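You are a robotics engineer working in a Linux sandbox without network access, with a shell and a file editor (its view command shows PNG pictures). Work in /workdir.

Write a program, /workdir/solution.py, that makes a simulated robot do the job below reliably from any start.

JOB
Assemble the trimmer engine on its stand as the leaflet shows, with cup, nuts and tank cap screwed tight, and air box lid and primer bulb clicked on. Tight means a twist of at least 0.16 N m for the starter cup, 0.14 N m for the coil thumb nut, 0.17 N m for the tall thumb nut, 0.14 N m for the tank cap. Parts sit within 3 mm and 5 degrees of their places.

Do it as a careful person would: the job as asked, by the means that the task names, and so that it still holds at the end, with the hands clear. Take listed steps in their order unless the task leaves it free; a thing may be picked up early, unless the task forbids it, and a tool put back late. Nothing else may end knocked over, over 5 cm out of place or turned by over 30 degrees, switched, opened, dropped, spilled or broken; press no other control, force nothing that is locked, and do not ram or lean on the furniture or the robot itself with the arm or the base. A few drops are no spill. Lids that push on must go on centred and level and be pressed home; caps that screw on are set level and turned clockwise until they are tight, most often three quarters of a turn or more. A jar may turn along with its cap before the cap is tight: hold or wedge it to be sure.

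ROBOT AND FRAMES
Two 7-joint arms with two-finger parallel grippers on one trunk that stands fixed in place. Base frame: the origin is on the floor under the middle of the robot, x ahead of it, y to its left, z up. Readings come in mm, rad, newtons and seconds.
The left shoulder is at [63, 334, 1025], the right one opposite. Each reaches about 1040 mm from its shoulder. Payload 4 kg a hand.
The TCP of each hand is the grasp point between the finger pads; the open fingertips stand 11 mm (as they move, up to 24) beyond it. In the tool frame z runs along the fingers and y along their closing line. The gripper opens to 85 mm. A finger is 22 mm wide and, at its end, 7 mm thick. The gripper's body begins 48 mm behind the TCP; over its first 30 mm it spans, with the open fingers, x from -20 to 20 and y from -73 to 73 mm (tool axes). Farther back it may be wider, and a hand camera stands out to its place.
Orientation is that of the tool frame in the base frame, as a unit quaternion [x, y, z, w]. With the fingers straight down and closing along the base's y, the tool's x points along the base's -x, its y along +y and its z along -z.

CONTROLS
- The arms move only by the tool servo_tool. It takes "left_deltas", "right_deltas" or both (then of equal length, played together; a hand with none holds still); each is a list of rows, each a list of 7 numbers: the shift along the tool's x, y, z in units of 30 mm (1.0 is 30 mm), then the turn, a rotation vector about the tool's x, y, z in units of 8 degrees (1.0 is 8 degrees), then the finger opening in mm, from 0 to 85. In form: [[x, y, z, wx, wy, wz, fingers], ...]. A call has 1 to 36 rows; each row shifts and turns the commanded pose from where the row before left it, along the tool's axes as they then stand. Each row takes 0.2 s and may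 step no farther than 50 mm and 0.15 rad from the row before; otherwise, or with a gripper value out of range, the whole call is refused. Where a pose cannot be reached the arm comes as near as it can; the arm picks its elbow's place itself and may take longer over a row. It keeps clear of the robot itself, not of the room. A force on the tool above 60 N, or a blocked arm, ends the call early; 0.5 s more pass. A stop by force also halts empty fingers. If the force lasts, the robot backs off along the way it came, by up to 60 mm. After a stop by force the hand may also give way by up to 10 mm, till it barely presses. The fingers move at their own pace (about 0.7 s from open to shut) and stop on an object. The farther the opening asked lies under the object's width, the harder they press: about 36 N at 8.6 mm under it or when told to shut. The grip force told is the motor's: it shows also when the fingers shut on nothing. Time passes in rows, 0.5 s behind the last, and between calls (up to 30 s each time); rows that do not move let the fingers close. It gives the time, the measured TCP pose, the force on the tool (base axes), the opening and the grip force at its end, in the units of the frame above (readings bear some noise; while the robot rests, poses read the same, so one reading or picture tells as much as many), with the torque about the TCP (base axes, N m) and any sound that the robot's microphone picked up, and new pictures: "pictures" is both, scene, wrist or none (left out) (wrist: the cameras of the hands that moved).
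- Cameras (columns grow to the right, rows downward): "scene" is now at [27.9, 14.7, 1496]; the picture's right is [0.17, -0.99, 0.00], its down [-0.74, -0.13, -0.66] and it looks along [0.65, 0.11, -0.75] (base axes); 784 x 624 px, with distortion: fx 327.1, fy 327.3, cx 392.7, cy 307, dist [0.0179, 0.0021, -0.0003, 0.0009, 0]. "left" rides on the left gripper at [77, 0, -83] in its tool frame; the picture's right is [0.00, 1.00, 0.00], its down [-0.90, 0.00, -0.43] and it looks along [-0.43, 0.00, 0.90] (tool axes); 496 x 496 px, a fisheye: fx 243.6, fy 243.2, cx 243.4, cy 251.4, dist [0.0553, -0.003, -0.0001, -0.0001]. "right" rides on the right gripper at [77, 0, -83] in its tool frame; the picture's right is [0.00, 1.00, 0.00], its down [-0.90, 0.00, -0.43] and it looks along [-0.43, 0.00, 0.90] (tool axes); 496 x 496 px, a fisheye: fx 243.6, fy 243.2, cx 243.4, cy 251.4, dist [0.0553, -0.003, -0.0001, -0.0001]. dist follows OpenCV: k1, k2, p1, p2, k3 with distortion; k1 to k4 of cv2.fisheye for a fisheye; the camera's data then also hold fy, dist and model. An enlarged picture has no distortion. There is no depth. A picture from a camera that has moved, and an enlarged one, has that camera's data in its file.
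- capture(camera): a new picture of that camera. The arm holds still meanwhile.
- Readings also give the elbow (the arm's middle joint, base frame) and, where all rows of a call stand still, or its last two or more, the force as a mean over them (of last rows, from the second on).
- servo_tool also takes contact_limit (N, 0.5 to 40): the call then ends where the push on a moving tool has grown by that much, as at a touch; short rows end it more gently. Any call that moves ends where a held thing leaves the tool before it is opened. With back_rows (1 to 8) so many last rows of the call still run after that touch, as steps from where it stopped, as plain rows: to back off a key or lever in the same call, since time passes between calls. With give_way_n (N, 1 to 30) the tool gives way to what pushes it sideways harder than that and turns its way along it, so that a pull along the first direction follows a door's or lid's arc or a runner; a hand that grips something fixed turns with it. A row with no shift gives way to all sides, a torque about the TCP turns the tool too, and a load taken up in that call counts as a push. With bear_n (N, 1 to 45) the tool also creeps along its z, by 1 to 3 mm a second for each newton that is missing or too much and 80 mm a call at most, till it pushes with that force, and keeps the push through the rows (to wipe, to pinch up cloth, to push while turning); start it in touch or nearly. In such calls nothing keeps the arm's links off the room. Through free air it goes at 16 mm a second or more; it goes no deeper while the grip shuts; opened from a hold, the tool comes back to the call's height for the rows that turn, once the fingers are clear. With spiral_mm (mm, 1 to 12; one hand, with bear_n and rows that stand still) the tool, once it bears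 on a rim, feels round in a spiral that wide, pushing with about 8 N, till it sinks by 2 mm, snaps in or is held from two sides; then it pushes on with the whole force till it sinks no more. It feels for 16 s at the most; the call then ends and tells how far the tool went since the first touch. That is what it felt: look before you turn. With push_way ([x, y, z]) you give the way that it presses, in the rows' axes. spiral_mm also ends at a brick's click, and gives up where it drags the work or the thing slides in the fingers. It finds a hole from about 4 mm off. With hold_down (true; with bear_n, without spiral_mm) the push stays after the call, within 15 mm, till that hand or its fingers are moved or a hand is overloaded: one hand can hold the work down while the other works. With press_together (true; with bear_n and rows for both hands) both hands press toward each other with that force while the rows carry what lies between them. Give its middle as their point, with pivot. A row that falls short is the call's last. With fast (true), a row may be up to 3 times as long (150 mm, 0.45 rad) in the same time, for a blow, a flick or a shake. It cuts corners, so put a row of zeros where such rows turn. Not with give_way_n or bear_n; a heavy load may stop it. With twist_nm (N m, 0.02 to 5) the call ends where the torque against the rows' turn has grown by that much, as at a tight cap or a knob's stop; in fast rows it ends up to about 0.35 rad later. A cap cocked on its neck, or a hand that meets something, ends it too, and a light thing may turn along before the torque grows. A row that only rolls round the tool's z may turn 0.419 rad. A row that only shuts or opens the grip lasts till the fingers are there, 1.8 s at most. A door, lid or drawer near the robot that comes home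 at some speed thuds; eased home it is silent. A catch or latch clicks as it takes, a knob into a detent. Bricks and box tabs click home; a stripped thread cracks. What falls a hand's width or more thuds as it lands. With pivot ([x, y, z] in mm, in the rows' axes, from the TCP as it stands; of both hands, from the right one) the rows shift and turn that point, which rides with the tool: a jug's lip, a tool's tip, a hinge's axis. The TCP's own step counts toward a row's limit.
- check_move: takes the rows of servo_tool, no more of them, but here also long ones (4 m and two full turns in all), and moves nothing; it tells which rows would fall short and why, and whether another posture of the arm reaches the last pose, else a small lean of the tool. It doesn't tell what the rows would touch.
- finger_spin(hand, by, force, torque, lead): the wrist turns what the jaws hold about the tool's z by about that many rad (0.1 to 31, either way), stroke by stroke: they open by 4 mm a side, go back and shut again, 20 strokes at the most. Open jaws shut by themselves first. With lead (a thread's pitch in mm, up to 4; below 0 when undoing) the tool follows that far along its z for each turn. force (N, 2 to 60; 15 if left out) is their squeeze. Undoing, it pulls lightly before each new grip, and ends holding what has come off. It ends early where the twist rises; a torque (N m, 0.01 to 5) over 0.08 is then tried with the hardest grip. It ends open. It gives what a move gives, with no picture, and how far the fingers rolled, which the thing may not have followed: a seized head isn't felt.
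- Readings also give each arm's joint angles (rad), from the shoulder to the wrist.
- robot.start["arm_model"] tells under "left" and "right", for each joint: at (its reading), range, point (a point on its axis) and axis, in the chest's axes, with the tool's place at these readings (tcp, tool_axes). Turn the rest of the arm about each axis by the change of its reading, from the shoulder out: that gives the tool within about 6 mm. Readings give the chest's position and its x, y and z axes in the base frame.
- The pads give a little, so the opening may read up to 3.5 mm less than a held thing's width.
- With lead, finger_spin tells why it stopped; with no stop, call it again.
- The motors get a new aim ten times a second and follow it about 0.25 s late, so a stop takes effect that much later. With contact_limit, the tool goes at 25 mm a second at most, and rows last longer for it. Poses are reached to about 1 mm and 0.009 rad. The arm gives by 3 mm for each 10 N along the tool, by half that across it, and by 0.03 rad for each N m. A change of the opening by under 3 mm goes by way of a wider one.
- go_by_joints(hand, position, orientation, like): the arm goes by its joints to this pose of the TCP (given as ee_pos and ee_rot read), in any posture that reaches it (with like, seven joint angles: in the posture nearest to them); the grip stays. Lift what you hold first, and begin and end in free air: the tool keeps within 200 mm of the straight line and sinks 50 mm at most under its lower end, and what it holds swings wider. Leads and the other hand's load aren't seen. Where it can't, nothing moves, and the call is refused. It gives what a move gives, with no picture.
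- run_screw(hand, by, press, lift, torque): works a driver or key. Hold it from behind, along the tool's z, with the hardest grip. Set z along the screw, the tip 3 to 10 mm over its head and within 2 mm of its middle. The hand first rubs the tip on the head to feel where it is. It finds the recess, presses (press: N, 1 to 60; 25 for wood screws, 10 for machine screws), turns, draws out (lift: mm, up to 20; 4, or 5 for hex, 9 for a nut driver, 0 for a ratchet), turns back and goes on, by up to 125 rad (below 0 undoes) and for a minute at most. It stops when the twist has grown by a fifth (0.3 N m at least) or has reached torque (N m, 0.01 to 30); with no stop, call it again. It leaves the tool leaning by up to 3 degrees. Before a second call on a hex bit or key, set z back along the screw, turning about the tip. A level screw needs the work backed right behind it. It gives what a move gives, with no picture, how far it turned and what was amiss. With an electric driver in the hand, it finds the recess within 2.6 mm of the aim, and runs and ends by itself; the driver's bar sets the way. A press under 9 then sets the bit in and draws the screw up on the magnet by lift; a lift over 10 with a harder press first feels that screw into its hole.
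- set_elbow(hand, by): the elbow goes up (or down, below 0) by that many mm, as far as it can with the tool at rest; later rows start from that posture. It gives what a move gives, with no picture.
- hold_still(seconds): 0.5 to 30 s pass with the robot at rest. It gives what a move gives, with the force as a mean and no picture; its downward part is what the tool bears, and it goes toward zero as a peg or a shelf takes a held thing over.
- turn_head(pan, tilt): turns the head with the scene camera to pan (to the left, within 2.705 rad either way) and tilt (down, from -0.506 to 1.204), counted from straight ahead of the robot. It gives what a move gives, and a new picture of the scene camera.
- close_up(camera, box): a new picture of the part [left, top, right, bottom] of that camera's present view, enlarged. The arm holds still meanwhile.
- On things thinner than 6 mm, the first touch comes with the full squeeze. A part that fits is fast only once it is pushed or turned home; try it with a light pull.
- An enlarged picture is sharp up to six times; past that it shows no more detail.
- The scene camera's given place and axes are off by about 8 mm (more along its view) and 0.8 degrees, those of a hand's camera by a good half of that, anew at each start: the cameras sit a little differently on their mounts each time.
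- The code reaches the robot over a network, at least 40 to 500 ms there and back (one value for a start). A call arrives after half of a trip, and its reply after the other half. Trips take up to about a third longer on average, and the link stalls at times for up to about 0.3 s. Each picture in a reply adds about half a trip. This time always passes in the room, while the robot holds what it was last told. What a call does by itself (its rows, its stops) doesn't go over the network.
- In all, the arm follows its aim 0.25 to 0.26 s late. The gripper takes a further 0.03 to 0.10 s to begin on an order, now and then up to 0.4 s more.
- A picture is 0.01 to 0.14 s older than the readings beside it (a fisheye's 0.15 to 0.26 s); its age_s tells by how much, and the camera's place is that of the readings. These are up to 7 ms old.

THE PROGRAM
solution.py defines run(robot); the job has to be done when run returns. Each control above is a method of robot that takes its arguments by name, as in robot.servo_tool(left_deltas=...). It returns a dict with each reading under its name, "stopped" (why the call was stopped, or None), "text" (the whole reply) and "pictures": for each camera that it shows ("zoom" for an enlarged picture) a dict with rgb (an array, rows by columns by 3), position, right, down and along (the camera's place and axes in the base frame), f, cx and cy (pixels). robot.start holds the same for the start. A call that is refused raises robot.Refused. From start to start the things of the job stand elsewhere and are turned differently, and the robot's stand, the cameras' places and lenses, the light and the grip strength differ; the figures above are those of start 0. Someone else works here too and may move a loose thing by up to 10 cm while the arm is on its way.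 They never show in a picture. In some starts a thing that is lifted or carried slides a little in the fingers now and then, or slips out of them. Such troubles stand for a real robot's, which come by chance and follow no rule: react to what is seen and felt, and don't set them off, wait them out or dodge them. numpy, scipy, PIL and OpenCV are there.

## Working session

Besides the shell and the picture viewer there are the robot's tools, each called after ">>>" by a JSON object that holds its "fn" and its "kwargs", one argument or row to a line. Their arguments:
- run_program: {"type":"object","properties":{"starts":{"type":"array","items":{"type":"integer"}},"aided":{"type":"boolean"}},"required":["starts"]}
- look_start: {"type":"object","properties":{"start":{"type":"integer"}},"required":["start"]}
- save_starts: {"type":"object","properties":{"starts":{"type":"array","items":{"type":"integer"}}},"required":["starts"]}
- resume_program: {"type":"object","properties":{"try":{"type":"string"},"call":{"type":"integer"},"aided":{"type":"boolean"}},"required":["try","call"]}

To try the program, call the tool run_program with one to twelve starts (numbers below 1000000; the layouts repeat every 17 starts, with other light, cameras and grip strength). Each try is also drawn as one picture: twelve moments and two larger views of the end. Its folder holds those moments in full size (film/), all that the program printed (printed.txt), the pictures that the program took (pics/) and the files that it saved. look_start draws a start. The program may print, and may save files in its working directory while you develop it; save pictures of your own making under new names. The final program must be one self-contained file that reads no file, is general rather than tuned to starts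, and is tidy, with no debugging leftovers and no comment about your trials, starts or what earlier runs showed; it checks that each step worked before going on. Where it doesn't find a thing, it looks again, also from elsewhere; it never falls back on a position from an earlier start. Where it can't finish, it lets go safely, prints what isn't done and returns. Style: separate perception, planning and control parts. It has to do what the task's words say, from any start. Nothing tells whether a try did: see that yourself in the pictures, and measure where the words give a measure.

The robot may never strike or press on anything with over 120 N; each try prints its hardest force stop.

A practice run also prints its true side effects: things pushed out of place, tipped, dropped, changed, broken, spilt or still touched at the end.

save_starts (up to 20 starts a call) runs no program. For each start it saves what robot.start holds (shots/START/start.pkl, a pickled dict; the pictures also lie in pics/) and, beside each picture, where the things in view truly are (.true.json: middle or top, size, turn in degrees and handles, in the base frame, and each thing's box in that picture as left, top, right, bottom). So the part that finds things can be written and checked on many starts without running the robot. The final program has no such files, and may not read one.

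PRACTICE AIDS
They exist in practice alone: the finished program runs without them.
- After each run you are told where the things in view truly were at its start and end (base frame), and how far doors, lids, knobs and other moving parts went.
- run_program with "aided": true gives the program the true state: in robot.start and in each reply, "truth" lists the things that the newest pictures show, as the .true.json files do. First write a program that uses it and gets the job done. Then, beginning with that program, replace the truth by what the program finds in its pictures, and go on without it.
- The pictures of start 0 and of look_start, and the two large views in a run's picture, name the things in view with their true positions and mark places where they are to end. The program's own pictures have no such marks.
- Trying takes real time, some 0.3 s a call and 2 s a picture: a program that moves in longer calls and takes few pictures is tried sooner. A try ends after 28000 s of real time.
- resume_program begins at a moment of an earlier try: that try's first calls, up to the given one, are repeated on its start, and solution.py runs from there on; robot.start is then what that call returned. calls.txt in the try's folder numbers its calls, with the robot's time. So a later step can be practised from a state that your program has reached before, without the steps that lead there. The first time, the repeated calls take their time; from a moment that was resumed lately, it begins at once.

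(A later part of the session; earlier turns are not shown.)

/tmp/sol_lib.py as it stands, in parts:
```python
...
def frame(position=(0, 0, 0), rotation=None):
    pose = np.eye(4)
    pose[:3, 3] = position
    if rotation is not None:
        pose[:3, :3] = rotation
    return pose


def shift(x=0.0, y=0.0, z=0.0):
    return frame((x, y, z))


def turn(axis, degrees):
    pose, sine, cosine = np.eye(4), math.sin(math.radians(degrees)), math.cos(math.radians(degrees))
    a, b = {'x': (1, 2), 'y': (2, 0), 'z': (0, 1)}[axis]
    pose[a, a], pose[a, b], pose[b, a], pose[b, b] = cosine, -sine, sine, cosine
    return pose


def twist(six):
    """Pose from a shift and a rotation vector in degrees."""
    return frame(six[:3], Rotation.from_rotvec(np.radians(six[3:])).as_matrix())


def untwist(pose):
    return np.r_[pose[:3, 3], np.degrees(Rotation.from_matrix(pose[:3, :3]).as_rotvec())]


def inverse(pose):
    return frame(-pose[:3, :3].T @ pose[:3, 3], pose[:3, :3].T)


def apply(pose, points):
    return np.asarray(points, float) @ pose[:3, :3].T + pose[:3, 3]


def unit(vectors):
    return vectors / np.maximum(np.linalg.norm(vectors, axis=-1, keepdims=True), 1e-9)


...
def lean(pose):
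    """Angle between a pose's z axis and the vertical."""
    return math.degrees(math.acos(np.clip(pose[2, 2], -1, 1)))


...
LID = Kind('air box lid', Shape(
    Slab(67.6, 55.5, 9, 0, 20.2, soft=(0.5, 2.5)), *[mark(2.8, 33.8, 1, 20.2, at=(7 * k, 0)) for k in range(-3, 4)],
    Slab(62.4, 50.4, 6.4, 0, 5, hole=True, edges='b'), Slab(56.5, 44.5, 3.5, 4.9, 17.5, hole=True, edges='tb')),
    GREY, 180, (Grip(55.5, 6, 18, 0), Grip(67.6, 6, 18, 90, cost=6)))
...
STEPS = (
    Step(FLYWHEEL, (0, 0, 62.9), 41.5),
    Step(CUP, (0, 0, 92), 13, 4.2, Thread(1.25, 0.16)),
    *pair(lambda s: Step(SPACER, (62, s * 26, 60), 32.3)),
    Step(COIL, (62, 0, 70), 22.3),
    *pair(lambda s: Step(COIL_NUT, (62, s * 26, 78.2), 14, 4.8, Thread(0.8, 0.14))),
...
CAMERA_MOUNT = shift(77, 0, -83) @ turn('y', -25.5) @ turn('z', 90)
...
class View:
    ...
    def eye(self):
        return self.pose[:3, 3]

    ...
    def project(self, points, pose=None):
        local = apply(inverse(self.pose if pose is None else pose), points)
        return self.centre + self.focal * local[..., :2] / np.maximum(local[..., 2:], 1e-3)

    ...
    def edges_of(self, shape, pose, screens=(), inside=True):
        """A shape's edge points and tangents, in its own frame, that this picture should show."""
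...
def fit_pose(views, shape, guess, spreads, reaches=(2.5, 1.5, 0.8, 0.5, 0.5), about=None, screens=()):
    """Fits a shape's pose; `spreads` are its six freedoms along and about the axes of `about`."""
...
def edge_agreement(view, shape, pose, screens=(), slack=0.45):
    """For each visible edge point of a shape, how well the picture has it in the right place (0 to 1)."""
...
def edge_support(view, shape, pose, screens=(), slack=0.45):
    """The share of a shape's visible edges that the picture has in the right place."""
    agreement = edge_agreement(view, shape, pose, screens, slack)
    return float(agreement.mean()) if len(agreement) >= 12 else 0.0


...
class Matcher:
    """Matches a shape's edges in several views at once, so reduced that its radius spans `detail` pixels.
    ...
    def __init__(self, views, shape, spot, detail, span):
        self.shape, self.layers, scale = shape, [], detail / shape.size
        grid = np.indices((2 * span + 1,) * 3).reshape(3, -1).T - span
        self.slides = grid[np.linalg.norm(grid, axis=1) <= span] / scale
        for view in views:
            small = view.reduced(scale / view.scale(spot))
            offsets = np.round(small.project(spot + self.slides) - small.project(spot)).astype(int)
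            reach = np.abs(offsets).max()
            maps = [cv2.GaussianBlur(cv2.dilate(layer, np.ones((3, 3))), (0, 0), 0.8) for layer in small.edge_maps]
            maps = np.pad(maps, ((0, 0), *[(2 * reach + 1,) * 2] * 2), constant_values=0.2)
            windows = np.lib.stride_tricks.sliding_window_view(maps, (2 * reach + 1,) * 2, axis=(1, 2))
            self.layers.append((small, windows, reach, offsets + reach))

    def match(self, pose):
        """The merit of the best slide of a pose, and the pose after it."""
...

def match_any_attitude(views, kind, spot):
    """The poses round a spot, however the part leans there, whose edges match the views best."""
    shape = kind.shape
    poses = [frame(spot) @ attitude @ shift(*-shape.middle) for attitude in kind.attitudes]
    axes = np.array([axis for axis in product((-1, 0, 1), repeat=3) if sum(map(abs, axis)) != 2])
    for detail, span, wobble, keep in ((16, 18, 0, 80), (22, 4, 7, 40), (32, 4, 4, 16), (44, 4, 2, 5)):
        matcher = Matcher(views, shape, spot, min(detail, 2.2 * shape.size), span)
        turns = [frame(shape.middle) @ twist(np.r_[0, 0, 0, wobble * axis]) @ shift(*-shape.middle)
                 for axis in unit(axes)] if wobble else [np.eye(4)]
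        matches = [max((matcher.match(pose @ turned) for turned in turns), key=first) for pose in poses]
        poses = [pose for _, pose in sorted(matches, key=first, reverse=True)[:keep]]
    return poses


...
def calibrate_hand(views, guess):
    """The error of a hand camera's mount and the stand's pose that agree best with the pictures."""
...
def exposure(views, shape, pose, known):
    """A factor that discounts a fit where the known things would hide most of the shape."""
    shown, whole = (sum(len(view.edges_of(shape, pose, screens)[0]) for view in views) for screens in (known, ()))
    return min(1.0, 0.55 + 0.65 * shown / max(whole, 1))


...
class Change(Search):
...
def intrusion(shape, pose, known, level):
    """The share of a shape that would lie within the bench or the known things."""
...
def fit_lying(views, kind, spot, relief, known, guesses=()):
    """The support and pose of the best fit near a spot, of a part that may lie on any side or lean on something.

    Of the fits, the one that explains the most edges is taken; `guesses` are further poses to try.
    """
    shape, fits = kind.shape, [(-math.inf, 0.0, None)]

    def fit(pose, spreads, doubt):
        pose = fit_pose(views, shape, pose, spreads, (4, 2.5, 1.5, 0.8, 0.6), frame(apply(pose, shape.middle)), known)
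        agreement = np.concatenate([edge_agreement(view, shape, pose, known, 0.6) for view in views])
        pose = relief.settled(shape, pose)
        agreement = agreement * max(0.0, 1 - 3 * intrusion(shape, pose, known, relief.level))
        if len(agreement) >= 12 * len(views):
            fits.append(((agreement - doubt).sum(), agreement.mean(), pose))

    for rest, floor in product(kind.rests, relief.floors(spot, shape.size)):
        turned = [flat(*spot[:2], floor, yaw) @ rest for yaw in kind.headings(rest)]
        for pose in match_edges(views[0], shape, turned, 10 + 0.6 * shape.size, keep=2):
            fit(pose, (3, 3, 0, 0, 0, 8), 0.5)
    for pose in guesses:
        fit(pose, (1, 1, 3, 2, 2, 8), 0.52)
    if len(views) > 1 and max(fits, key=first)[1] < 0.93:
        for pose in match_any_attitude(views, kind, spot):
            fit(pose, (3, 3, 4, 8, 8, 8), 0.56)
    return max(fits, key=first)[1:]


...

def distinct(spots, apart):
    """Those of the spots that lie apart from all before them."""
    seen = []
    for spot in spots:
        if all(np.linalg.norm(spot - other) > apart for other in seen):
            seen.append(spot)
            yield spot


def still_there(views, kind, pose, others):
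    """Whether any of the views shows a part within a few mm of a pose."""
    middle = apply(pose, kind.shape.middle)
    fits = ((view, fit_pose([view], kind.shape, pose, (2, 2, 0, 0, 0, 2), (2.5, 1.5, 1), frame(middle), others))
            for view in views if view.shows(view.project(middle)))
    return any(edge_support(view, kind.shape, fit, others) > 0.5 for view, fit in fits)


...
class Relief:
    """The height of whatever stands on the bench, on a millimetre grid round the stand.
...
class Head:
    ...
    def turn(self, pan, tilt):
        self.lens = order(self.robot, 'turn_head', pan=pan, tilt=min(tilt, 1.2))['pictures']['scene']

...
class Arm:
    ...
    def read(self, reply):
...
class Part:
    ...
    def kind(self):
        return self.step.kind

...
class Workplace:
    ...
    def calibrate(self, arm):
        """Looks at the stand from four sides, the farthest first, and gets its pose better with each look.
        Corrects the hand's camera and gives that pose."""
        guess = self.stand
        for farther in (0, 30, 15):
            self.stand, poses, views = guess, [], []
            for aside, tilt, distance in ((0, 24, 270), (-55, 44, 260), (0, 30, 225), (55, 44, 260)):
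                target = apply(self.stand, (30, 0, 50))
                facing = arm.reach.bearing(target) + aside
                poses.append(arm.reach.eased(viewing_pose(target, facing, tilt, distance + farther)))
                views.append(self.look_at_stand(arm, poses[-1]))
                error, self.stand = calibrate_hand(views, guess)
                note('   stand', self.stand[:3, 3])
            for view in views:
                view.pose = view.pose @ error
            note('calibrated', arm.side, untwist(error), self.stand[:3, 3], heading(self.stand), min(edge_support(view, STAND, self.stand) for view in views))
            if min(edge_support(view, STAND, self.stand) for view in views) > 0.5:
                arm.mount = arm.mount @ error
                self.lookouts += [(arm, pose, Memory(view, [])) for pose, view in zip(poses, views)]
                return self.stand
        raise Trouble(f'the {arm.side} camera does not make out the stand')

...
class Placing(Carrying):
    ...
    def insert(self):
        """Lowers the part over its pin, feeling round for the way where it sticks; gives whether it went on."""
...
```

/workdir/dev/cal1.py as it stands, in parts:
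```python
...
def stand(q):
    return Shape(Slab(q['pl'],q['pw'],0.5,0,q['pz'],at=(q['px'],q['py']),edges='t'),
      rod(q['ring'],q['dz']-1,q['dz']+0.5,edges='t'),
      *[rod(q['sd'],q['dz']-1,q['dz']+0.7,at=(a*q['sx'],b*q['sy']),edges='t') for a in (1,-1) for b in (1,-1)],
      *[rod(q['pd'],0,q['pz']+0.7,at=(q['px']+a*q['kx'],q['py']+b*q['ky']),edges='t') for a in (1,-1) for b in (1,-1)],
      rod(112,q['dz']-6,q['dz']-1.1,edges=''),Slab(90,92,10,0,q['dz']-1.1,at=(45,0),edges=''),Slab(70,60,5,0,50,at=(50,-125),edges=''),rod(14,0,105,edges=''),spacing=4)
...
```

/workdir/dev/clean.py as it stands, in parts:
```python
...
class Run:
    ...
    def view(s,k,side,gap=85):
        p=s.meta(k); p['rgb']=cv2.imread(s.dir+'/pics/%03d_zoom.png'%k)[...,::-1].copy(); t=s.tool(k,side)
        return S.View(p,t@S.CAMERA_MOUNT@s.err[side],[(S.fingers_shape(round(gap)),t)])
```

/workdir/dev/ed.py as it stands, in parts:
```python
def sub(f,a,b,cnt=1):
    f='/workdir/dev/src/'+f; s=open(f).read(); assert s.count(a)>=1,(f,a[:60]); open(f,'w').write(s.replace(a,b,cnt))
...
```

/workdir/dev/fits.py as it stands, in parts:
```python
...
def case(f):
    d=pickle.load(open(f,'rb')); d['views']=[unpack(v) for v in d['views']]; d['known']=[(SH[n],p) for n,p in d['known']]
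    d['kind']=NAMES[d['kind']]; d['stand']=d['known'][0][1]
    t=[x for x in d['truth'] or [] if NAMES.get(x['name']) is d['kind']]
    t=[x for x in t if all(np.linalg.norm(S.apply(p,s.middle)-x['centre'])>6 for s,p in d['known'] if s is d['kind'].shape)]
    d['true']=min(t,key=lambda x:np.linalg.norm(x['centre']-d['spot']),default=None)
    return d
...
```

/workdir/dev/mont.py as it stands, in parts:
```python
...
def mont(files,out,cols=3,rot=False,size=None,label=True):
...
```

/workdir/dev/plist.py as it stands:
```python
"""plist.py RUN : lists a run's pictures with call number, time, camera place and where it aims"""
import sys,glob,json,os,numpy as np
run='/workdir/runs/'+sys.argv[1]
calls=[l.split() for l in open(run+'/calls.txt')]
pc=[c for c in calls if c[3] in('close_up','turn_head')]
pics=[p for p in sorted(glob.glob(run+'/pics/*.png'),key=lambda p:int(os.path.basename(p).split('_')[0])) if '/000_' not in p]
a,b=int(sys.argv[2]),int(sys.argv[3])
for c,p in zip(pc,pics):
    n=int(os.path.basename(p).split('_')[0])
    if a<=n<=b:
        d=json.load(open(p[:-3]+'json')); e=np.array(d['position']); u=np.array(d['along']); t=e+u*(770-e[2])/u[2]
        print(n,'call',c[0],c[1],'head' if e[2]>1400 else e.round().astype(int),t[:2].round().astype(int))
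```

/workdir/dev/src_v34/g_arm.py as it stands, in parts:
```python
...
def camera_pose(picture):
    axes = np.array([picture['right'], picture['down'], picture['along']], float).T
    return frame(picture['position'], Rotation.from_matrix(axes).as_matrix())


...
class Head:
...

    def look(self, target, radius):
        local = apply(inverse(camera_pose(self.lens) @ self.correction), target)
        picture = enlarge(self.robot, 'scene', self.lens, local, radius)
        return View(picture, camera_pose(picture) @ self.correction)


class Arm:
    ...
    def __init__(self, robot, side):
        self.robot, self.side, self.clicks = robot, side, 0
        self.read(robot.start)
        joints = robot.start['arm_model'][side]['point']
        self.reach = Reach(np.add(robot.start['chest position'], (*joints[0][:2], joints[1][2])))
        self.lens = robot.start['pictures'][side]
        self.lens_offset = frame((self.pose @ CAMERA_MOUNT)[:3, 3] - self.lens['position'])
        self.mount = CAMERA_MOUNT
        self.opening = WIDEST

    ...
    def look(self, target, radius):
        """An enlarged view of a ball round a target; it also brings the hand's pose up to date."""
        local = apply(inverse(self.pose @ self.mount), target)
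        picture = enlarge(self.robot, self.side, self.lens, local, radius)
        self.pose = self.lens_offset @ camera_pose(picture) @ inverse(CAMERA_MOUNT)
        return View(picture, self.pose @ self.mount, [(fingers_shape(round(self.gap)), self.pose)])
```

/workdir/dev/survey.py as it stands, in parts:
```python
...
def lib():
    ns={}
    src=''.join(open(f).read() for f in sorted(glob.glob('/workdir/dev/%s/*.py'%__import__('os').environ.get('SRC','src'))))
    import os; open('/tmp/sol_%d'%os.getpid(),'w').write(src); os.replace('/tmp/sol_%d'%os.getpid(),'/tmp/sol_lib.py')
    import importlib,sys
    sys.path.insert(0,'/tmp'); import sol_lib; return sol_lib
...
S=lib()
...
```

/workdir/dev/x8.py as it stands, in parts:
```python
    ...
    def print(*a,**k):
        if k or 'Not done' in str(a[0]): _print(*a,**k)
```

```bash
cd /workdir/dev; python3 plist.py 035_start59 500 2000 > /tmp/pl.txt; python3 - <<'E'
import sys; sys.path.insert(0,'/workdir/dev')
from mont import mont
L=[l.split() for l in open('/tmp/pl.txt')]
ks=[]
for i,l in enumerate(L[:-1]):
    if l[4]!='head' and L[i+1][4]=='head': ks.append(int(l[0])); print(' '.join(l))
d='/workdir/runs/035_start59/pics/'
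mont([d+'%03d_zoom.png'%k for k in ks[:15]],'/workdir/dev/m.png',5,False,290)
E
```

```text
506 call 451 1243.2 [810 -18 941] [786 -17]
593 call 534 1466.3 [806 -18 975] [786 -18]
710 call 647 1812.5 [805 -18 974] [785 -18]
889 call 821 2441.4 [ 643 112 1040] [738 2]
974 call 904 2656.0 [692 -12 948] [676 -17]
998 call 928 2731.5 [ 788 -127 861] [755 45]
1027 call 956 2795.4 [ 609 -161 896] [ 612 -152]
1071 call 999 2928.1 [768 -13 971] [778 -14]
1133 call 1061 3078.5 [632 20 957] [616 13]
1160 call 1087 3163.0 [ 671 -107 888] [ 714 -132]
1184 call 1111 3219.3 [ 622 -132 886] [ 594 -162]
1200 call 1127 3258.3 [ 790 -254 907] [ 687 -240]
1214 call 1140 3290.5 [ 785 -271 912] [ 681 -226]
```

View /workdir/dev/m.png

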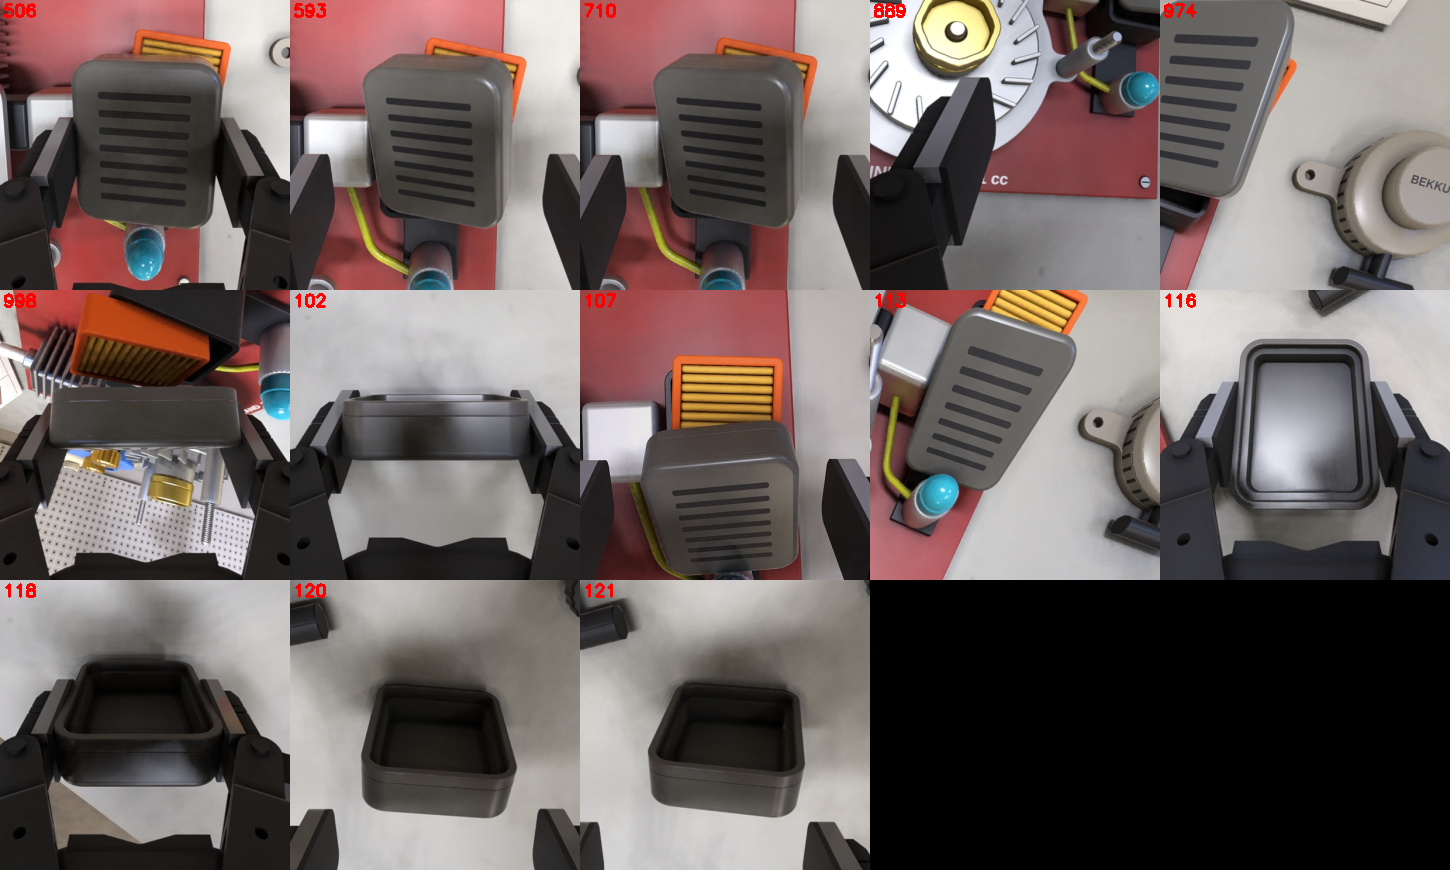

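```bash
cd /workdir/dev; python3 plist.py 035_start59 1184 1216 | grep -v head; sed -n 28,94p src/c_view.py; grep -n -B3 -A48 "^class Kind" src/b_models.py
```

```text
1184 call 1111 3219.3 [ 622 -132  886] [ 594 -162]
1194 call 1121 3242.4 [ 741 -250  978] [ 704 -255]
1196 call 1123 3245.8 [ 691 -349  955] [ 657 -354]
1198 call 1125 3249.5 [ 667 -163  956] [ 632 -168]
1200 call 1127 3258.3 [ 790 -254  907] [ 687 -240]
1208 call 1134 3274.0 [ 740 -249  977] [ 702 -255]
1210 call 1136 3277.3 [ 690 -348  953] [ 657 -351]
1212 call 1138 3281.0 [ 665 -163  953] [ 632 -168]
1214 call 1140 3290.5 [ 785 -271  912] [ 681 -226]
    def logs(self):
        return np.log(cv2.GaussianBlur(self.rgb.astype(np.float32), (0, 0), 0.8) + 12)

    def project(self, points, pose=None):
        local = apply(inverse(self.pose if pose is None else pose), points)
        return self.centre + self.focal * local[..., :2] / np.maximum(local[..., 2:], 1e-3)

    def rays(self, pixels):
        pixels = np.asarray(pixels, float)
        local = np.concatenate([(pixels - self.centre) / self.focal, np.ones_like(pixels[..., :1])], axis=-1)
        return local @ self.pose[:3, :3].T

    def on_level(self, pixels, z):
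        """Where the rays of pixels meet a level plane."""
        rays = self.rays(pixels)
        return self.eye + rays * (z - self.eye[2]) / rays[..., 2:]

    def scale(self, point):
        """Pixels for each mm at a point."""
        return self.focal / apply(inverse(self.pose), point)[2]

    def shows(self, pixels, border=3):
        return np.all((pixels > border) & (pixels < self.size - 1 - border), axis=-1)

    def normals(self, points, tangents):
        along = unit(self.project(points + 0.1 * tangents) - self.project(points))
        return np.c_[-along[:, 1], along[:, 0]]

    def edges_near(self, pixels, normals, reach, least=2.2):
        """For each pixel, the offset along its normal to the likeliest edge, and that edge's strength."""
        steps = np.arange(-math.ceil(reach) - 2, math.ceil(reach) + 2.1, 0.5)
        along = np.c_[normals[:, 1], -normals[:, 0]]
        profile = 0
        for aside in (-1.5, 0, 1.5):
            spots = ((pixels + aside * along)[:, None] + steps[:, None] * normals[:, None]).astype(np.float32)
            profile += cv2.remap(self.tone, spots[..., 0], spots[..., 1], cv2.INTER_CUBIC,
                                 borderMode=cv2.BORDER_REPLICATE) / 3
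        slope = np.linalg.norm(profile[:, 2:] - profile[:, :-2], axis=-1) / math.sqrt(3)
        before, here, after, steps = slope[:, :-2], slope[:, 1:-1], slope[:, 2:], steps[2:-2]
        merit = np.where((here >= before) & (here > after) & (here > least),
                         np.sqrt(here) * np.exp(-0.5 * (steps / (0.7 * reach)) ** 2), 0)
        best = np.arange(len(pixels)), merit.argmax(axis=1)
        bend = np.minimum(before[best] - 2 * here[best] + after[best], -1e-6)
        offset = steps[best[1]] + 0.25 * np.clip((before[best] - after[best]) / bend, -1, 1)
        return offset, np.where(merit[best] > 0, here[best], 0)

    def reduced(self, factor):
        factor = min(1.0, 2 ** (round(4 * math.log2(factor)) / 4))
        if factor not in self.smaller:
            rgb = cv2.resize(self.rgb, None, fx=factor, fy=factor, interpolation=cv2.INTER_AREA)
            cx, cy = (self.centre + 0.5) * factor - 0.5
            picture = {'rgb': rgb, 'f': self.focal * factor, 'cx': cx, 'cy': cy}
            self.smaller = {factor: View(picture, None, self.screens)}
        self.smaller[factor].pose = self.pose
        return self.smaller[factor]

    @cached_property
    def edge_maps(self):
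        """For eight directions, how surely an edge runs across that direction near each pixel."""
        dx, dy = (cv2.Sobel(self.tone, cv2.CV_32F, *order, scale=1 / 8) for order in ((1, 0), (0, 1)))
        maps = np.empty((8, *dx.shape[:2]), np.float32)
        for k in range(4):
            slopes = [np.linalg.norm(dx * math.cos(angle) + dy * math.sin(angle), axis=2)
                      for angle in (k * math.pi / 8, (k + 4) * math.pi / 8)]
            clean = np.maximum(np.array(slopes) - 1.2 * np.array(slopes[::-1]) - 1.0, 0)
            maps[k::4] = clean / (clean + 6)
        return maps
68-
69-
70-@dataclass(frozen=True, eq=False)
71:class Kind:
72-    """A sort of part. Its frame is at its foot, turned as on the stand.
73-
74-    `period` is the turn after which it looks the same again (0: round); a `reversible` part is the same upside down.
75-    """
76-    name: str
77-    shape: Shape
78-    colour: tuple
79-    period: float
80-    grips: tuple
81-    reversible: bool = False
82-
83-    @cached_property
84-    def rests(self):
85-        """The likeliest poses in which the part may lie on a floor at z = 0, its middle over the origin."""
86-        sides, turns = [-UP], np.array([turn('z', yaw)[:3, :3] for yaw in range(0, 360, self.period or 5)])
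87-        for side in self.shape.resting_sides():
88-            new = np.max(turns @ side @ np.transpose(sides)) < math.cos(math.radians(13))
89-            if new and not (self.reversible and side[2] > 0.9):
90-                sides.append(side)
91-        poses = [on_floor(self.shape, turn('y', math.degrees(math.acos(np.clip(-z, -1, 1))))
92-                          @ turn('z', -math.degrees(math.atan2(y, x))), (0, 0, 0)) for x, y, z in sides]
93-        return sorted(poses, key=lambda pose: apply(pose, self.shape.centre_of_mass)[2])[:6]
94-
95-    @cached_property
96-    def attitudes(self):
97-        """Turns that cover all the ways in which the part may lie or lean."""
98-        def rolls(tilt):
99-            return np.linspace(0, self.period, max(1, round(self.period * math.sin(math.radians(tilt)) / 18)), False)
100-
101-        return [turn('z', yaw) @ turn('y', tilt) @ turn('z', roll)
102-                for tilt in range(0, 91 if self.reversible else 181, 15)
103-                for yaw in range(0, 360, 15) for roll in rolls(tilt)]
104-
105-    def headings(self, rest):
106-        """Turns about the vertical that cover all looks of the part in a resting pose."""
107-        period = self.period if abs(rest[2, 2]) > 0.99 else 360
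108-        return np.arange(0, period or 1, np.clip(300 / self.shape.size, 7.5, 15))
109-
110-
111-def thumb_nut(stem, shoulder, head, height, hole):
112-    return Shape(rod(stem, 0, shoulder + 1, edges='bs'), rod(head, shoulder, height, soft=(0.5, 0.5)),
113-                 bore(hole, 0, height), spacing=1.5)
114-
115-
116-FLYWHEEL = Kind('flywheel', Shape(
117-    rod(87.6, 0, 11.3, soft=(0.5, 0.5)), rod(78, 1, 17, edges=''),
118-    rod(33.9, 1, 28.6, soft=(0, 0.5), edges='ts'), bore(13.2, 0, 28.6, edges='t')), METAL, 0, (Grip(34, 19, 28),))
119-CUP = Kind('starter cup', Shape(
```

```bash
cd /workdir/dev; cat > t.py <<'E'
from clean import *
from mont import mont
r=Run('035_start59')
known=[(S.STAND,r.stand)]+[(s.kind.shape,r.stand@S.shift(*s.seat)) for s in S.STEPS[:9]]
sh=S.LID.shape; seat=r.stand@S.shift(*S.STEPS[9].seat); ims=[]
def draw(v,p,kn):
    im=v.rgb[...,::-1].copy(); pts,_=v.edges_of(sh,p,kn); a=S.edge_agreement(v,sh,p,kn)
    for q,g in zip(v.project(S.apply(p,pts)),a): cv2.circle(im,tuple((q*16).astype(int).tolist()),20,(0,int(255*g),int(255-255*g)),-1,cv2.LINE_AA,4)
    ims.append(im)
vs=[r.view(k,'right') for k in (517,519,521)]
for kn in (known,known[:-1]):
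    rel=S.Relief(kn,r.stand)
    s,p=S.fit_lying(vs,S.LID,S.apply(seat,sh.middle),rel.undercut,kn,[S.shift(z=z)@seat for z in (0,4,8,12)]); print(s,S.untwist(S.inverse(seat)@p),S.intrusion(sh,p,known,740),S.exposure(vs,sh,p,kn))
    if kn is known: [draw(v,p,kn) for v in vs]
for p in S.match_any_attitude(vs,S.LID,S.apply(seat,sh.middle)): print('any',S.untwist(S.inverse(seat)@p),S.lean(p))
ids=[k for k in r.hand if 1184<k<1200][-3:]
for side in('right',):
    vs=[r.view(k,side) for k in ids]
    s,p=S.fit_lying(vs,S.LID,np.array([635,-231,750.]),rel.undercut,known); print(side,s,S.apply(p,sh.middle),S.lean(p))
v=r.view(1200,'right',66); q=S.fit_pose([v],sh,p,(2,2,0,0,0,4),about=S.frame(S.apply(p,sh.middle))); print(S.edge_support(v,sh,q,known),(q-p)[:3,3])
draw(vs[0],p,known); draw(vs[1],p,known); draw(v,q,known)
mont(ims,'m.png',3)
E
python3 t.py
```

```text
0.4613489778682252 [   7.01   -1.75   14.96   -0.     -0.   -179.1 ] 0.0 1.0
0.6330783947826311 [  7.45  -0.18  33.33 156.88   2.51  26.42] 0.22773972602739725 1.0
any [  -5.95   -1.12    2.08 -116.02   -3.73  131.8 ] 82.66869148808227
any [ -6.62   0.4   -1.09  13.53 -81.52  -3.  ] 82.62031030233177
any [ -6.99   0.5   -7.79   9.19 -78.53  -6.38] 79.01249104808184
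any [-12.51  46.37   8.43 -48.37 -64.35 -87.27] 71.37755235254421
any [  6.88  -0.58  33.99 165.56   3.93  28.48] 157.14095549872448
right 0.21664707857863347 [ 672.17 -238.86  750.09] 180.0
0.38943231105804443 [-3.5  1.1  0. ]
```

View /workdir/dev/m.png

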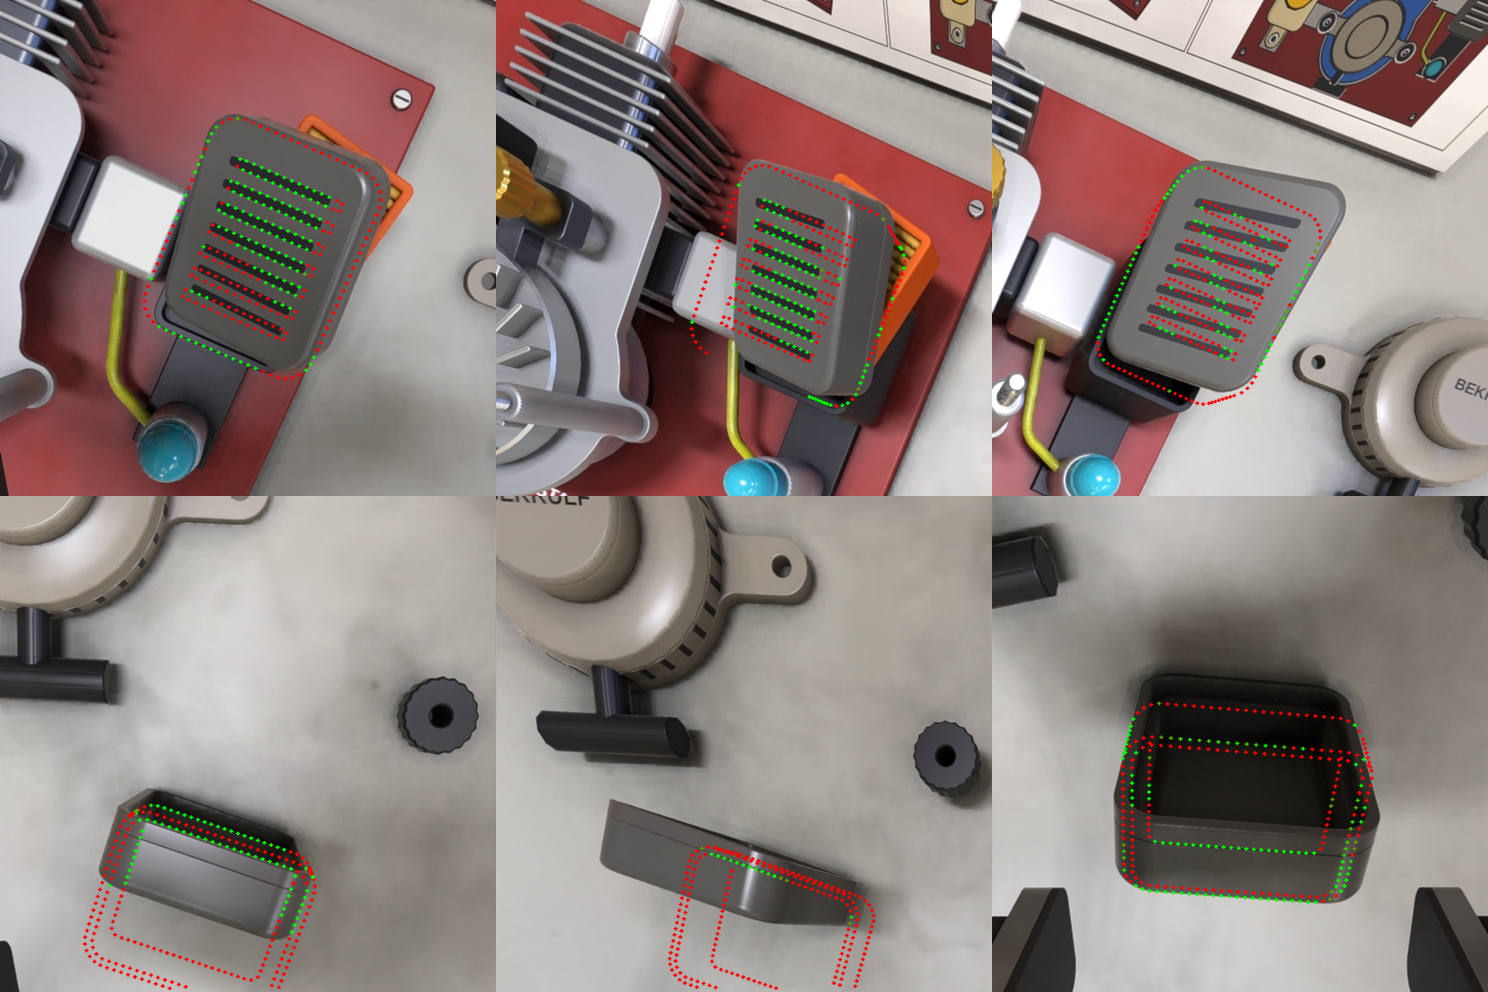

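```bash
cd /workdir/dev; cat tfit.py; ls /workdir/runs/*/fit*.pkl | wc -l; cat > t.py <<'E'
from clean import *
from itertools import product
r=Run('035_start59')
known=[(S.STAND,r.stand)]+[(s.kind.shape,r.stand@S.shift(*s.seat)) for s in S.STEPS[:9]]
sh=S.LID.shape; seat=r.stand@S.shift(*S.STEPS[9].seat); rel=S.Relief(known,r.stand)
vs=[r.view(k,'right') for k in (1194,1196,1198)]
s,p=S.fit_lying(vs,S.LID,np.array([680,-240,765.]),rel.undercut,known); print(s,S.apply(p,sh.middle),S.lean(p))
for k in [k for k in r.hand if k in(1200,1214) or k>1226][:6]:
    v=r.view(k,'right',75); q=S.fit_pose([v],sh,p,(2,2,0,0,0,4),about=S.frame(S.apply(p,sh.middle))); print(k,S.edge_support(v,sh,q,known),(q-p)[:3,3])
vs=[r.view(k,'right') for k in (517,519,521)]; spot=S.apply(seat,sh.middle); kind=S.LID; shape=sh
poses = [S.frame(spot) @ attitude @ S.shift(*-shape.middle) for attitude in kind.attitudes]
axes = np.array([axis for axis in product((-1, 0, 1), repeat=3) if sum(map(abs, axis)) != 2])
for detail, span, wobble, keep in ((16, 18, 0, 27), (22, 4, 7, 13), (32, 4, 4, 6), (44, 4, 2, 2)):
    matcher = S.Matcher(vs, shape, spot, min(detail, 2.2 * shape.size), span)
    turns = [S.frame(shape.middle) @ S.twist(np.r_[0, 0, 0, wobble * axis]) @ S.shift(*-shape.middle) for axis in S.unit(axes)] if wobble else [np.eye(4)]
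    matches = sorted([max((matcher.match(pose @ turned) for turned in turns), key=S.first) for pose in poses],key=S.first,reverse=True)
    poses=[]
    for c in range(3):
        m=[(i,x) for i,x in enumerate(matches) if min(2,int(S.lean(x[1])//60))==c][:keep]; poses+=[x[1] for i,x in m]
        print(detail,c,[(i,round(x[0],2),round(S.lean(x[1]))) for i,x in m[:3]])
for p in poses:
    q=S.fit_pose(vs,sh,p,(3,3,4,8,8,8),(4,2.5,1.5,.8,.6),S.frame(S.apply(p,sh.middle)),known)
    print(S.lean(q),S.apply(q,sh.middle),np.concatenate([S.edge_agreement(v,sh,q,known,.6) for v in vs]).mean(),S.intrusion(sh,q,known,740),S.intrusion(sh,q,known[:-1],740))
E
python3 t.py
```

```text
from fits import *
import sys,time
k0,n0=map(int,sys.argv[1:3]); last=None; i=0
for f in sorted(glob.glob('../runs/%s_start*/fit*.pkl'%sys.argv[3])):
    d=case(f); k=d['kind']; sh=k.shape; t=d['true'] or {}
    key=(k.name,tuple(np.round(d['spot']/12)),t.get('tilt'))
    if key==last: continue
    last=key; i+=1
    if i%n0!=k0: continue
    t0=time.time(); rel=S.Relief(d['known'],d['stand'])
    sup,p=S.fit_lying(d['views'],k,d['spot'],rel,d['known'])
    if p is None: print(f[17:19],f[-8:-4],k.name,'none'); continue
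    mid=S.apply(p,sh.middle); off=np.linalg.norm(mid-t['centre']) if t else -1
    print(f[17:19],f[-8:-4],k.name.split()[-1],'true',t.get('tilt'),'spot %.0f'%(np.linalg.norm(d['spot']-t['centre']) if t else -1),'| off %.0f lean %.0f sup %.2f exp %.2f intr %.2f low %.1f'%(off,S.lean(p),sup,S.exposure(d['views'],sh,p,d['known']),S.intrusion(sh,p,d['known'],rel.level),S.apply(p,sh.skin)[:,2].min()),mid.round(),'%.0fs'%(time.time()-t0),flush=True)
648
0.9626672292780485 [ 695.56 -241.23  773.74] 90.0
1200 0.836372435092926 [-0.67 -0.31  0.  ]
1214 0.8724456429481506 [-0.68 -0.45  0.  ]
16 0 [(0, np.float32(0.8), 60), (1, np.float32(0.8), 45), (3, np.float32(0.79), 60)]
16 1 [(2, np.float32(0.8), 75), (5, np.float32(0.78), 75), (9, np.float32(0.77), 75)]
16 2 [(12, np.float32(0.76), 165), (13, np.float32(0.76), 165), (24, np.float32(0.74), 180)]
22 0 [(4, np.float32(0.78), 45), (6, np.float32(0.75), 45), (9, np.float32(0.73), 42)]
22 1 [(0, np.float32(0.85), 79), (1, np.float32(0.82), 75), (2, np.float32(0.81), 78)]
22 2 [(3, np.float32(0.79), 156), (5, np.float32(0.75), 161), (8, np.float32(0.74), 165)]
32 0 [(7, np.float32(0.7), 46), (10, np.float32(0.66), 46), (12, np.float32(0.65), 46)]
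32 1 [(0, np.float32(0.79), 81), (1, np.float32(0.79), 82), (2, np.float32(0.76), 78)]
32 2 [(3, np.float32(0.75), 156), (4, np.float32(0.74), 157), (5, np.float32(0.72), 162)]
44 0 [(9, np.float32(0.59), 46), (12, np.float32(0.55), 45)]
44 1 [(0, np.float32(0.77), 83), (1, np.float32(0.74), 83)]
44 2 [(4, np.float32(0.64), 157), (5, np.float32(0.63), 157)]
49.23172936852419 [750.6   39.6  795.07] 0.4765891 0.0017123287671232876 0.0017123287671232876
44.59103883031976 [746.39  26.17 812.87] 0.27353242 0.0273972602739726 0.0273972602739726
92.33123431315516 [749.21 -17.79 793.49] 0.32827953 0.3321917808219178 0.2722602739726027
83.48601328448193 [745.46 -19.93 792.81] 0.42426318 0.273972602739726 0.25
151.74409910631346 [773.18 -19.89 813.51] 0.6755732 0.22773972602739725 0.0
151.74472409509866 [773.18 -19.89 813.51] 0.6788239 0.22945205479452055 0.0
```

```bash
cd /workdir/dev; cat ed.py; cat fits.py; python3 - <<'E'
from ed import *
sub('src/g_arm.py','''        self.lens_offset = frame((self.pose @ CAMERA_MOUNT)[:3, 3] - self.lens['position'])
        self.mount = CAMERA_MOUNT''','''        self.sightings = [(camera_pose(self.lens), self.pose)]
        self.mount = CAMERA_MOUNT''')
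sub('src/g_arm.py','''    def look(self, target, radius):
        """An enlarged view of a ball round a target; it also''','''    def pose_by(self, picture):
        """The hand's pose by that of its camera, which is given more finely than the readings. The steady offsets
        between the two, one in the base's axes and one in the camera's, are fitted to all pictures so far."""
        axes = np.vstack([np.c_[np.eye(3), camera[:3, :3]] for camera, _ in self.sightings])
        misses = np.concatenate([(hand @ CAMERA_MOUNT - camera)[:3, 3] for camera, hand in self.sightings])
        offsets = np.linalg.solve(axes.T @ axes + 0.02 * np.eye(6), axes.T @ misses)
        return frame(offsets[:3]) @ camera_pose(picture) @ frame(offsets[3:]) @ inverse(CAMERA_MOUNT)

    def look(self, target, radius):
        """An enlarged view of a ball round a target; it also''')
sub('src/g_arm.py','''        self.pose = self.lens_offset @ camera_pose(picture) @ inverse(CAMERA_MOUNT)
''','''        self.sightings.append((camera_pose(picture), self.pose))
        self.pose = self.pose_by(picture)
''')
E
grep -n "def pose_by" -B2 -A16 src/g_arm.py
```

```text
def sub(f,a,b,cnt=1):
    f='/workdir/dev/src/'+f; s=open(f).read(); assert s.count(a)>=1,(f,a[:60]); open(f,'w').write(s.replace(a,b,cnt))
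def between(f,a,b,new):
    f='/workdir/dev/src/'+f; s=open(f).read(); i=s.index(a); j=s.index(b,i) if b else len(s); open(f,'w').write(s[:i]+new+s[j:])
from survey import *
import os
SH={n:v for n,v in vars(S).items() if isinstance(v,S.Shape)}; SH.update({k.name:k.shape for k in KINDS})
TN={'flywheel':'finned flywheel','air filter':'pleated filter'}
def unpack(e): return S.View(e,e['pose'],[(S.fingers_shape(g),p) for g,p in e['screens']])
def case(f):
    d=pickle.load(open(f,'rb')); d['views']=[unpack(v) for v in d['views']]; d['known']=[(SH[n],p) for n,p in d['known']]
    d['kind']=NAMES[d['kind']]; d['stand']=d['known'][0][1]
    t=[x for x in d['truth'] or [] if NAMES.get(x['name']) is d['kind']]
    t=[x for x in t if all(np.linalg.norm(S.apply(p,s.middle)-x['centre'])>6 for s,p in d['known'] if s is d['kind'].shape)]
    d['true']=min(t,key=lambda x:np.linalg.norm(x['centre']-d['spot']),default=None)
    return d
if __name__=='__main__':
    fs=sorted(glob.glob('runs/030_start*/fit*.pkl')); print(len(fs))
    d=case(fs[0]); print(d['true'])
    import collections
    c=collections.defaultdict(list)
    for f in fs:
        d=case(f); t=d['true']; k=d['kind']
        near=None if t is None else np.linalg.norm(t['centre']-d['spot'])<k.shape.size+15
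        if near is not False: c[k.name].append('%s/%s:%s/%s'%(f[14:16],f[-8:-4].lstrip('0'),'?' if t is None else t.get('tilt'),'-' if d['pose'] is None else round(S.lean(d['pose']))))
    for k,v in c.items(): print(k,' '.join(v))Traceback (most recent call last):
  File "<stdin>", line 2, in <module>
  File "/workdir/dev/ed.py", line 2, in sub
    f='/workdir/dev/src/'+f; s=open(f).read(); assert s.count(a)>=1,(f,a[:60]); open(f,'w').write(s.replace(a,b,cnt))
                               ~~~~^^^
FileNotFoundError: [Errno 2] No such file or directory: '/workdir/dev/src/src/g_arm.py'
```

```bash
cd /workdir/dev; python3 - <<'E'
from ed import *
sub('g_arm.py','''        self.lens_offset = frame((self.pose @ CAMERA_MOUNT)[:3, 3] - self.lens['position'])
        self.mount = CAMERA_MOUNT''','''        self.sightings = [(camera_pose(self.lens), self.pose)]
        self.mount = CAMERA_MOUNT''')
sub('g_arm.py','''    def look(self, target, radius):
        """An enlarged view of a ball round a target; it also''','''    def pose_by(self, picture):
        """The hand's pose by that of its camera, which is given more finely than the readings. The steady offsets
        between the two, one in the base's axes and one in the camera's, are fitted to all pictures so far."""
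        axes = np.vstack([np.c_[np.eye(3), camera[:3, :3]] for camera, _ in self.sightings])
        misses = np.concatenate([(hand @ CAMERA_MOUNT - camera)[:3, 3] for camera, hand in self.sightings])
        offsets = np.linalg.solve(axes.T @ axes + 0.02 * np.eye(6), axes.T @ misses)
        return frame(offsets[:3]) @ camera_pose(picture) @ frame(offsets[3:]) @ inverse(CAMERA_MOUNT)

    def look(self, target, radius):
        """An enlarged view of a ball round a target; it also''')
sub('g_arm.py','''        self.pose = self.lens_offset @ camera_pose(picture) @ inverse(CAMERA_MOUNT)
''','''        self.sightings.append((camera_pose(picture), self.pose))
        self.pose = self.pose_by(picture)
''')
sub('h_work.py','''                error, self.stand = calibrate_hand(views, guess)
''','''                for view in views:
                    view.pose = arm.pose_by(view.picture) @ arm.mount
                error, self.stand = calibrate_hand(views, guess)
''')
sub('d_finding.py','''        for pose in match_any_attitude(views, kind, spot):
            fit(pose, (3, 3, 4, 8, 8, 8), 0.56)
''','''        lying = [pose for _, _, pose in sorted(fits[1:], key=first)[-1:]]
        leaning = match_any_attitude(views, kind, spot)
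        flips = [frame(shape.middle) @ turn(axis, 180) @ shift(*-shape.middle) for axis in 'xy']
        for pose in [*leaning, *(pose @ flip for pose, flip in product(lying + leaning, flips))]:
            fit(pose, (3, 3, 4, 8, 8, 8), 0.56)
''')
sub('d_finding.py','''        poses = [pose for _, pose in sorted(matches, key=first, reverse=True)[:keep]]
    return poses
''','''        ranked = (pose for _, pose in sorted(matches, key=first, reverse=True))
        poses = list(islice(distinct(ranked, 0.2, scale=(1, 1, 1, 1 / shape.size)), keep))
    return poses
''')
s=open('src/d_finding.py').read()
i=s.index('def distinct('); j=s.index('def still_there(')
s=s[:i]+s[j:]
s=s.replace('def match_any_attitude(','''def distinct(items, apart, scale=1):
    """Those of the points or poses that lie apart from all before them."""
    seen = []
    for item in items:
        if all(np.linalg.norm((item - other) * scale) > apart for other in seen):
            seen.append(item)
            yield item


def match_any_attitude(''')
open('src/d_finding.py','w').write(s)
E
cat > tfit2.py <<'E'
from fits import *
import sys,time
last=None
for f in sorted(glob.glob('../runs/0*_start*/fit*.pkl')):
    try: d=case(f)
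    except Exception as e: continue
    k=d['kind']; sh=k.shape; t=d['true']
    if not t or np.linalg.norm(d['spot']-t['centre'])>sh.size+12: continue
    key=(k.name,tuple(t['centre']),t.get('tilt'))
    if key==last: continue
    last=key
    if d['pose'] is not None and np.concatenate([S.edge_agreement(v,sh,d['pose'],d['known'],.6) for v in d['views']]).mean()>0.93 and min(abs(S.lean(d['pose'])-a) for a in(0,90,180))<0.01: continue
    t0=time.time(); rel=S.Relief(d['known'],d['stand']).undercut
    sup,p=S.fit_lying(d['views'],k,d['spot'],rel,d['known'])
    if p is None: print(f[8:19],f[-8:-4],k.name.replace(' ','_'),'none'); continue
    mid=S.apply(p,sh.middle); off=np.linalg.norm(mid-t['centre'])
    print(f[8:19],f[-8:-4],k.name.replace(' ','_'),t.get('tilt'),'%.0f %.0f %.2f %.0f'%(off,S.lean(p),sup,time.time()-t0),flush=True)
E
sed -i "s#os.replace('/tmp/sol_%d'%os.getpid(),'/tmp/sol_lib.py')#os.makedirs('/tmp/lib_'+os.environ.get('SRC','src'),exist_ok=True); os.replace('/tmp/sol_%d'%os.getpid(),'/tmp/lib_%s/sol_lib.py'%os.environ.get('SRC','src'))#; s#sys.path.insert(0,'/tmp')#sys.dont_write_bytecode=True; sys.path.insert(0,'/tmp/lib_'+os.environ.get('SRC','src'))#" survey.py
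export OMP_NUM_THREADS=1 OPENBLAS_NUM_THREADS=1
(SRC=src_v34 timeout 1500 python3 tfit2.py > /tmp/fit_old.txt 2>&1 &) ; (timeout 1500 python3 tfit2.py > /tmp/fit_new.txt 2>&1 &) ; sleep 90; paste /tmp/fit_old.txt /tmp/fit_new.txt
```

```text
025_start18 0083 starter_cup 0 0 0 0.95 0	025_start18 0083 starter_cup 0 0 0 0.95 0
025_start24 0085 starter_cup 0 1 0 0.94 0	025_start24 0085 starter_cup 0 1 0 0.94 0
027_start18 1387 fuel_tank 0 0 0 0.94 2	027_start18 1387 fuel_tank 0 0 0 0.94 2
027_start19 0082 flywheel 6 1 6 0.79 3	027_start19 0082 flywheel 6 1 6 0.79 3
027_start19 1205 fuel_tank 90 1 90 0.72 10	027_start19 1205 fuel_tank 90 1 90 0.72 11
027_start20 0091 starter_cup 0 1 0 0.94 0	027_start20 0091 starter_cup 0 1 0 0.94 0
027_start21 0875 fuel_tank 0 2 0 0.88 6	027_start21 0875 fuel_tank 0 2 0 0.88 8
027_start22 0144 coil_spacer 0 1 0 0.98 0	027_start22 0144 coil_spacer 0 1 0 0.98 0
029_start18 0101 coil_spacer 0 0 0 0.99 0	029_start18 0101 coil_spacer 0 0 0 0.99 0
030_start30 0071 flywheel 0 2 0 0.88 3	030_start30 0071 flywheel 0 2 0 0.88 5
030_start30 0113 starter_cup 0 1 0 0.94 1	030_start30 0113 starter_cup 0 1 0 0.94 1
030_start30 0156 coil_spacer 180 1 0 0.98 0	030_start30 0156 coil_spacer 180 1 0 0.98 0
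030_start30 0400 air_filter 180 1 0 0.99 1	030_start30 0400 air_filter 180 1 0 0.99 1
030_start30 0422 air_filter 180 1 0 0.94 1	030_start30 0422 air_filter 180 1 0 0.94 1
030_start30 0467 air_box_lid 0 1 0 0.98 3	030_start30 0467 air_box_lid 0 1 0 0.98 3
030_start30 0509 tank_mount 0 1 0 0.93 1	030_start30 0509 tank_mount 0 1 0 0.93 1
030_start30 0550 tank_mount 0 1 0 0.95 1	030_start30 0550 tank_mount 0 1 0 0.95 1
030_start30 0591 fuel_tank 0 1 0 0.88 6	030_start30 0591 fuel_tank 0 1 0 0.88 7
030_start30 0836 fan_cover 26 1 25 0.93 19	030_start30 0836 fan_cover 26 1 25 0.93 23
030_start30 0898 fan_cover 18 2 18 0.93 16	030_start30 0898 fan_cover 18 2 18 0.93 19
```

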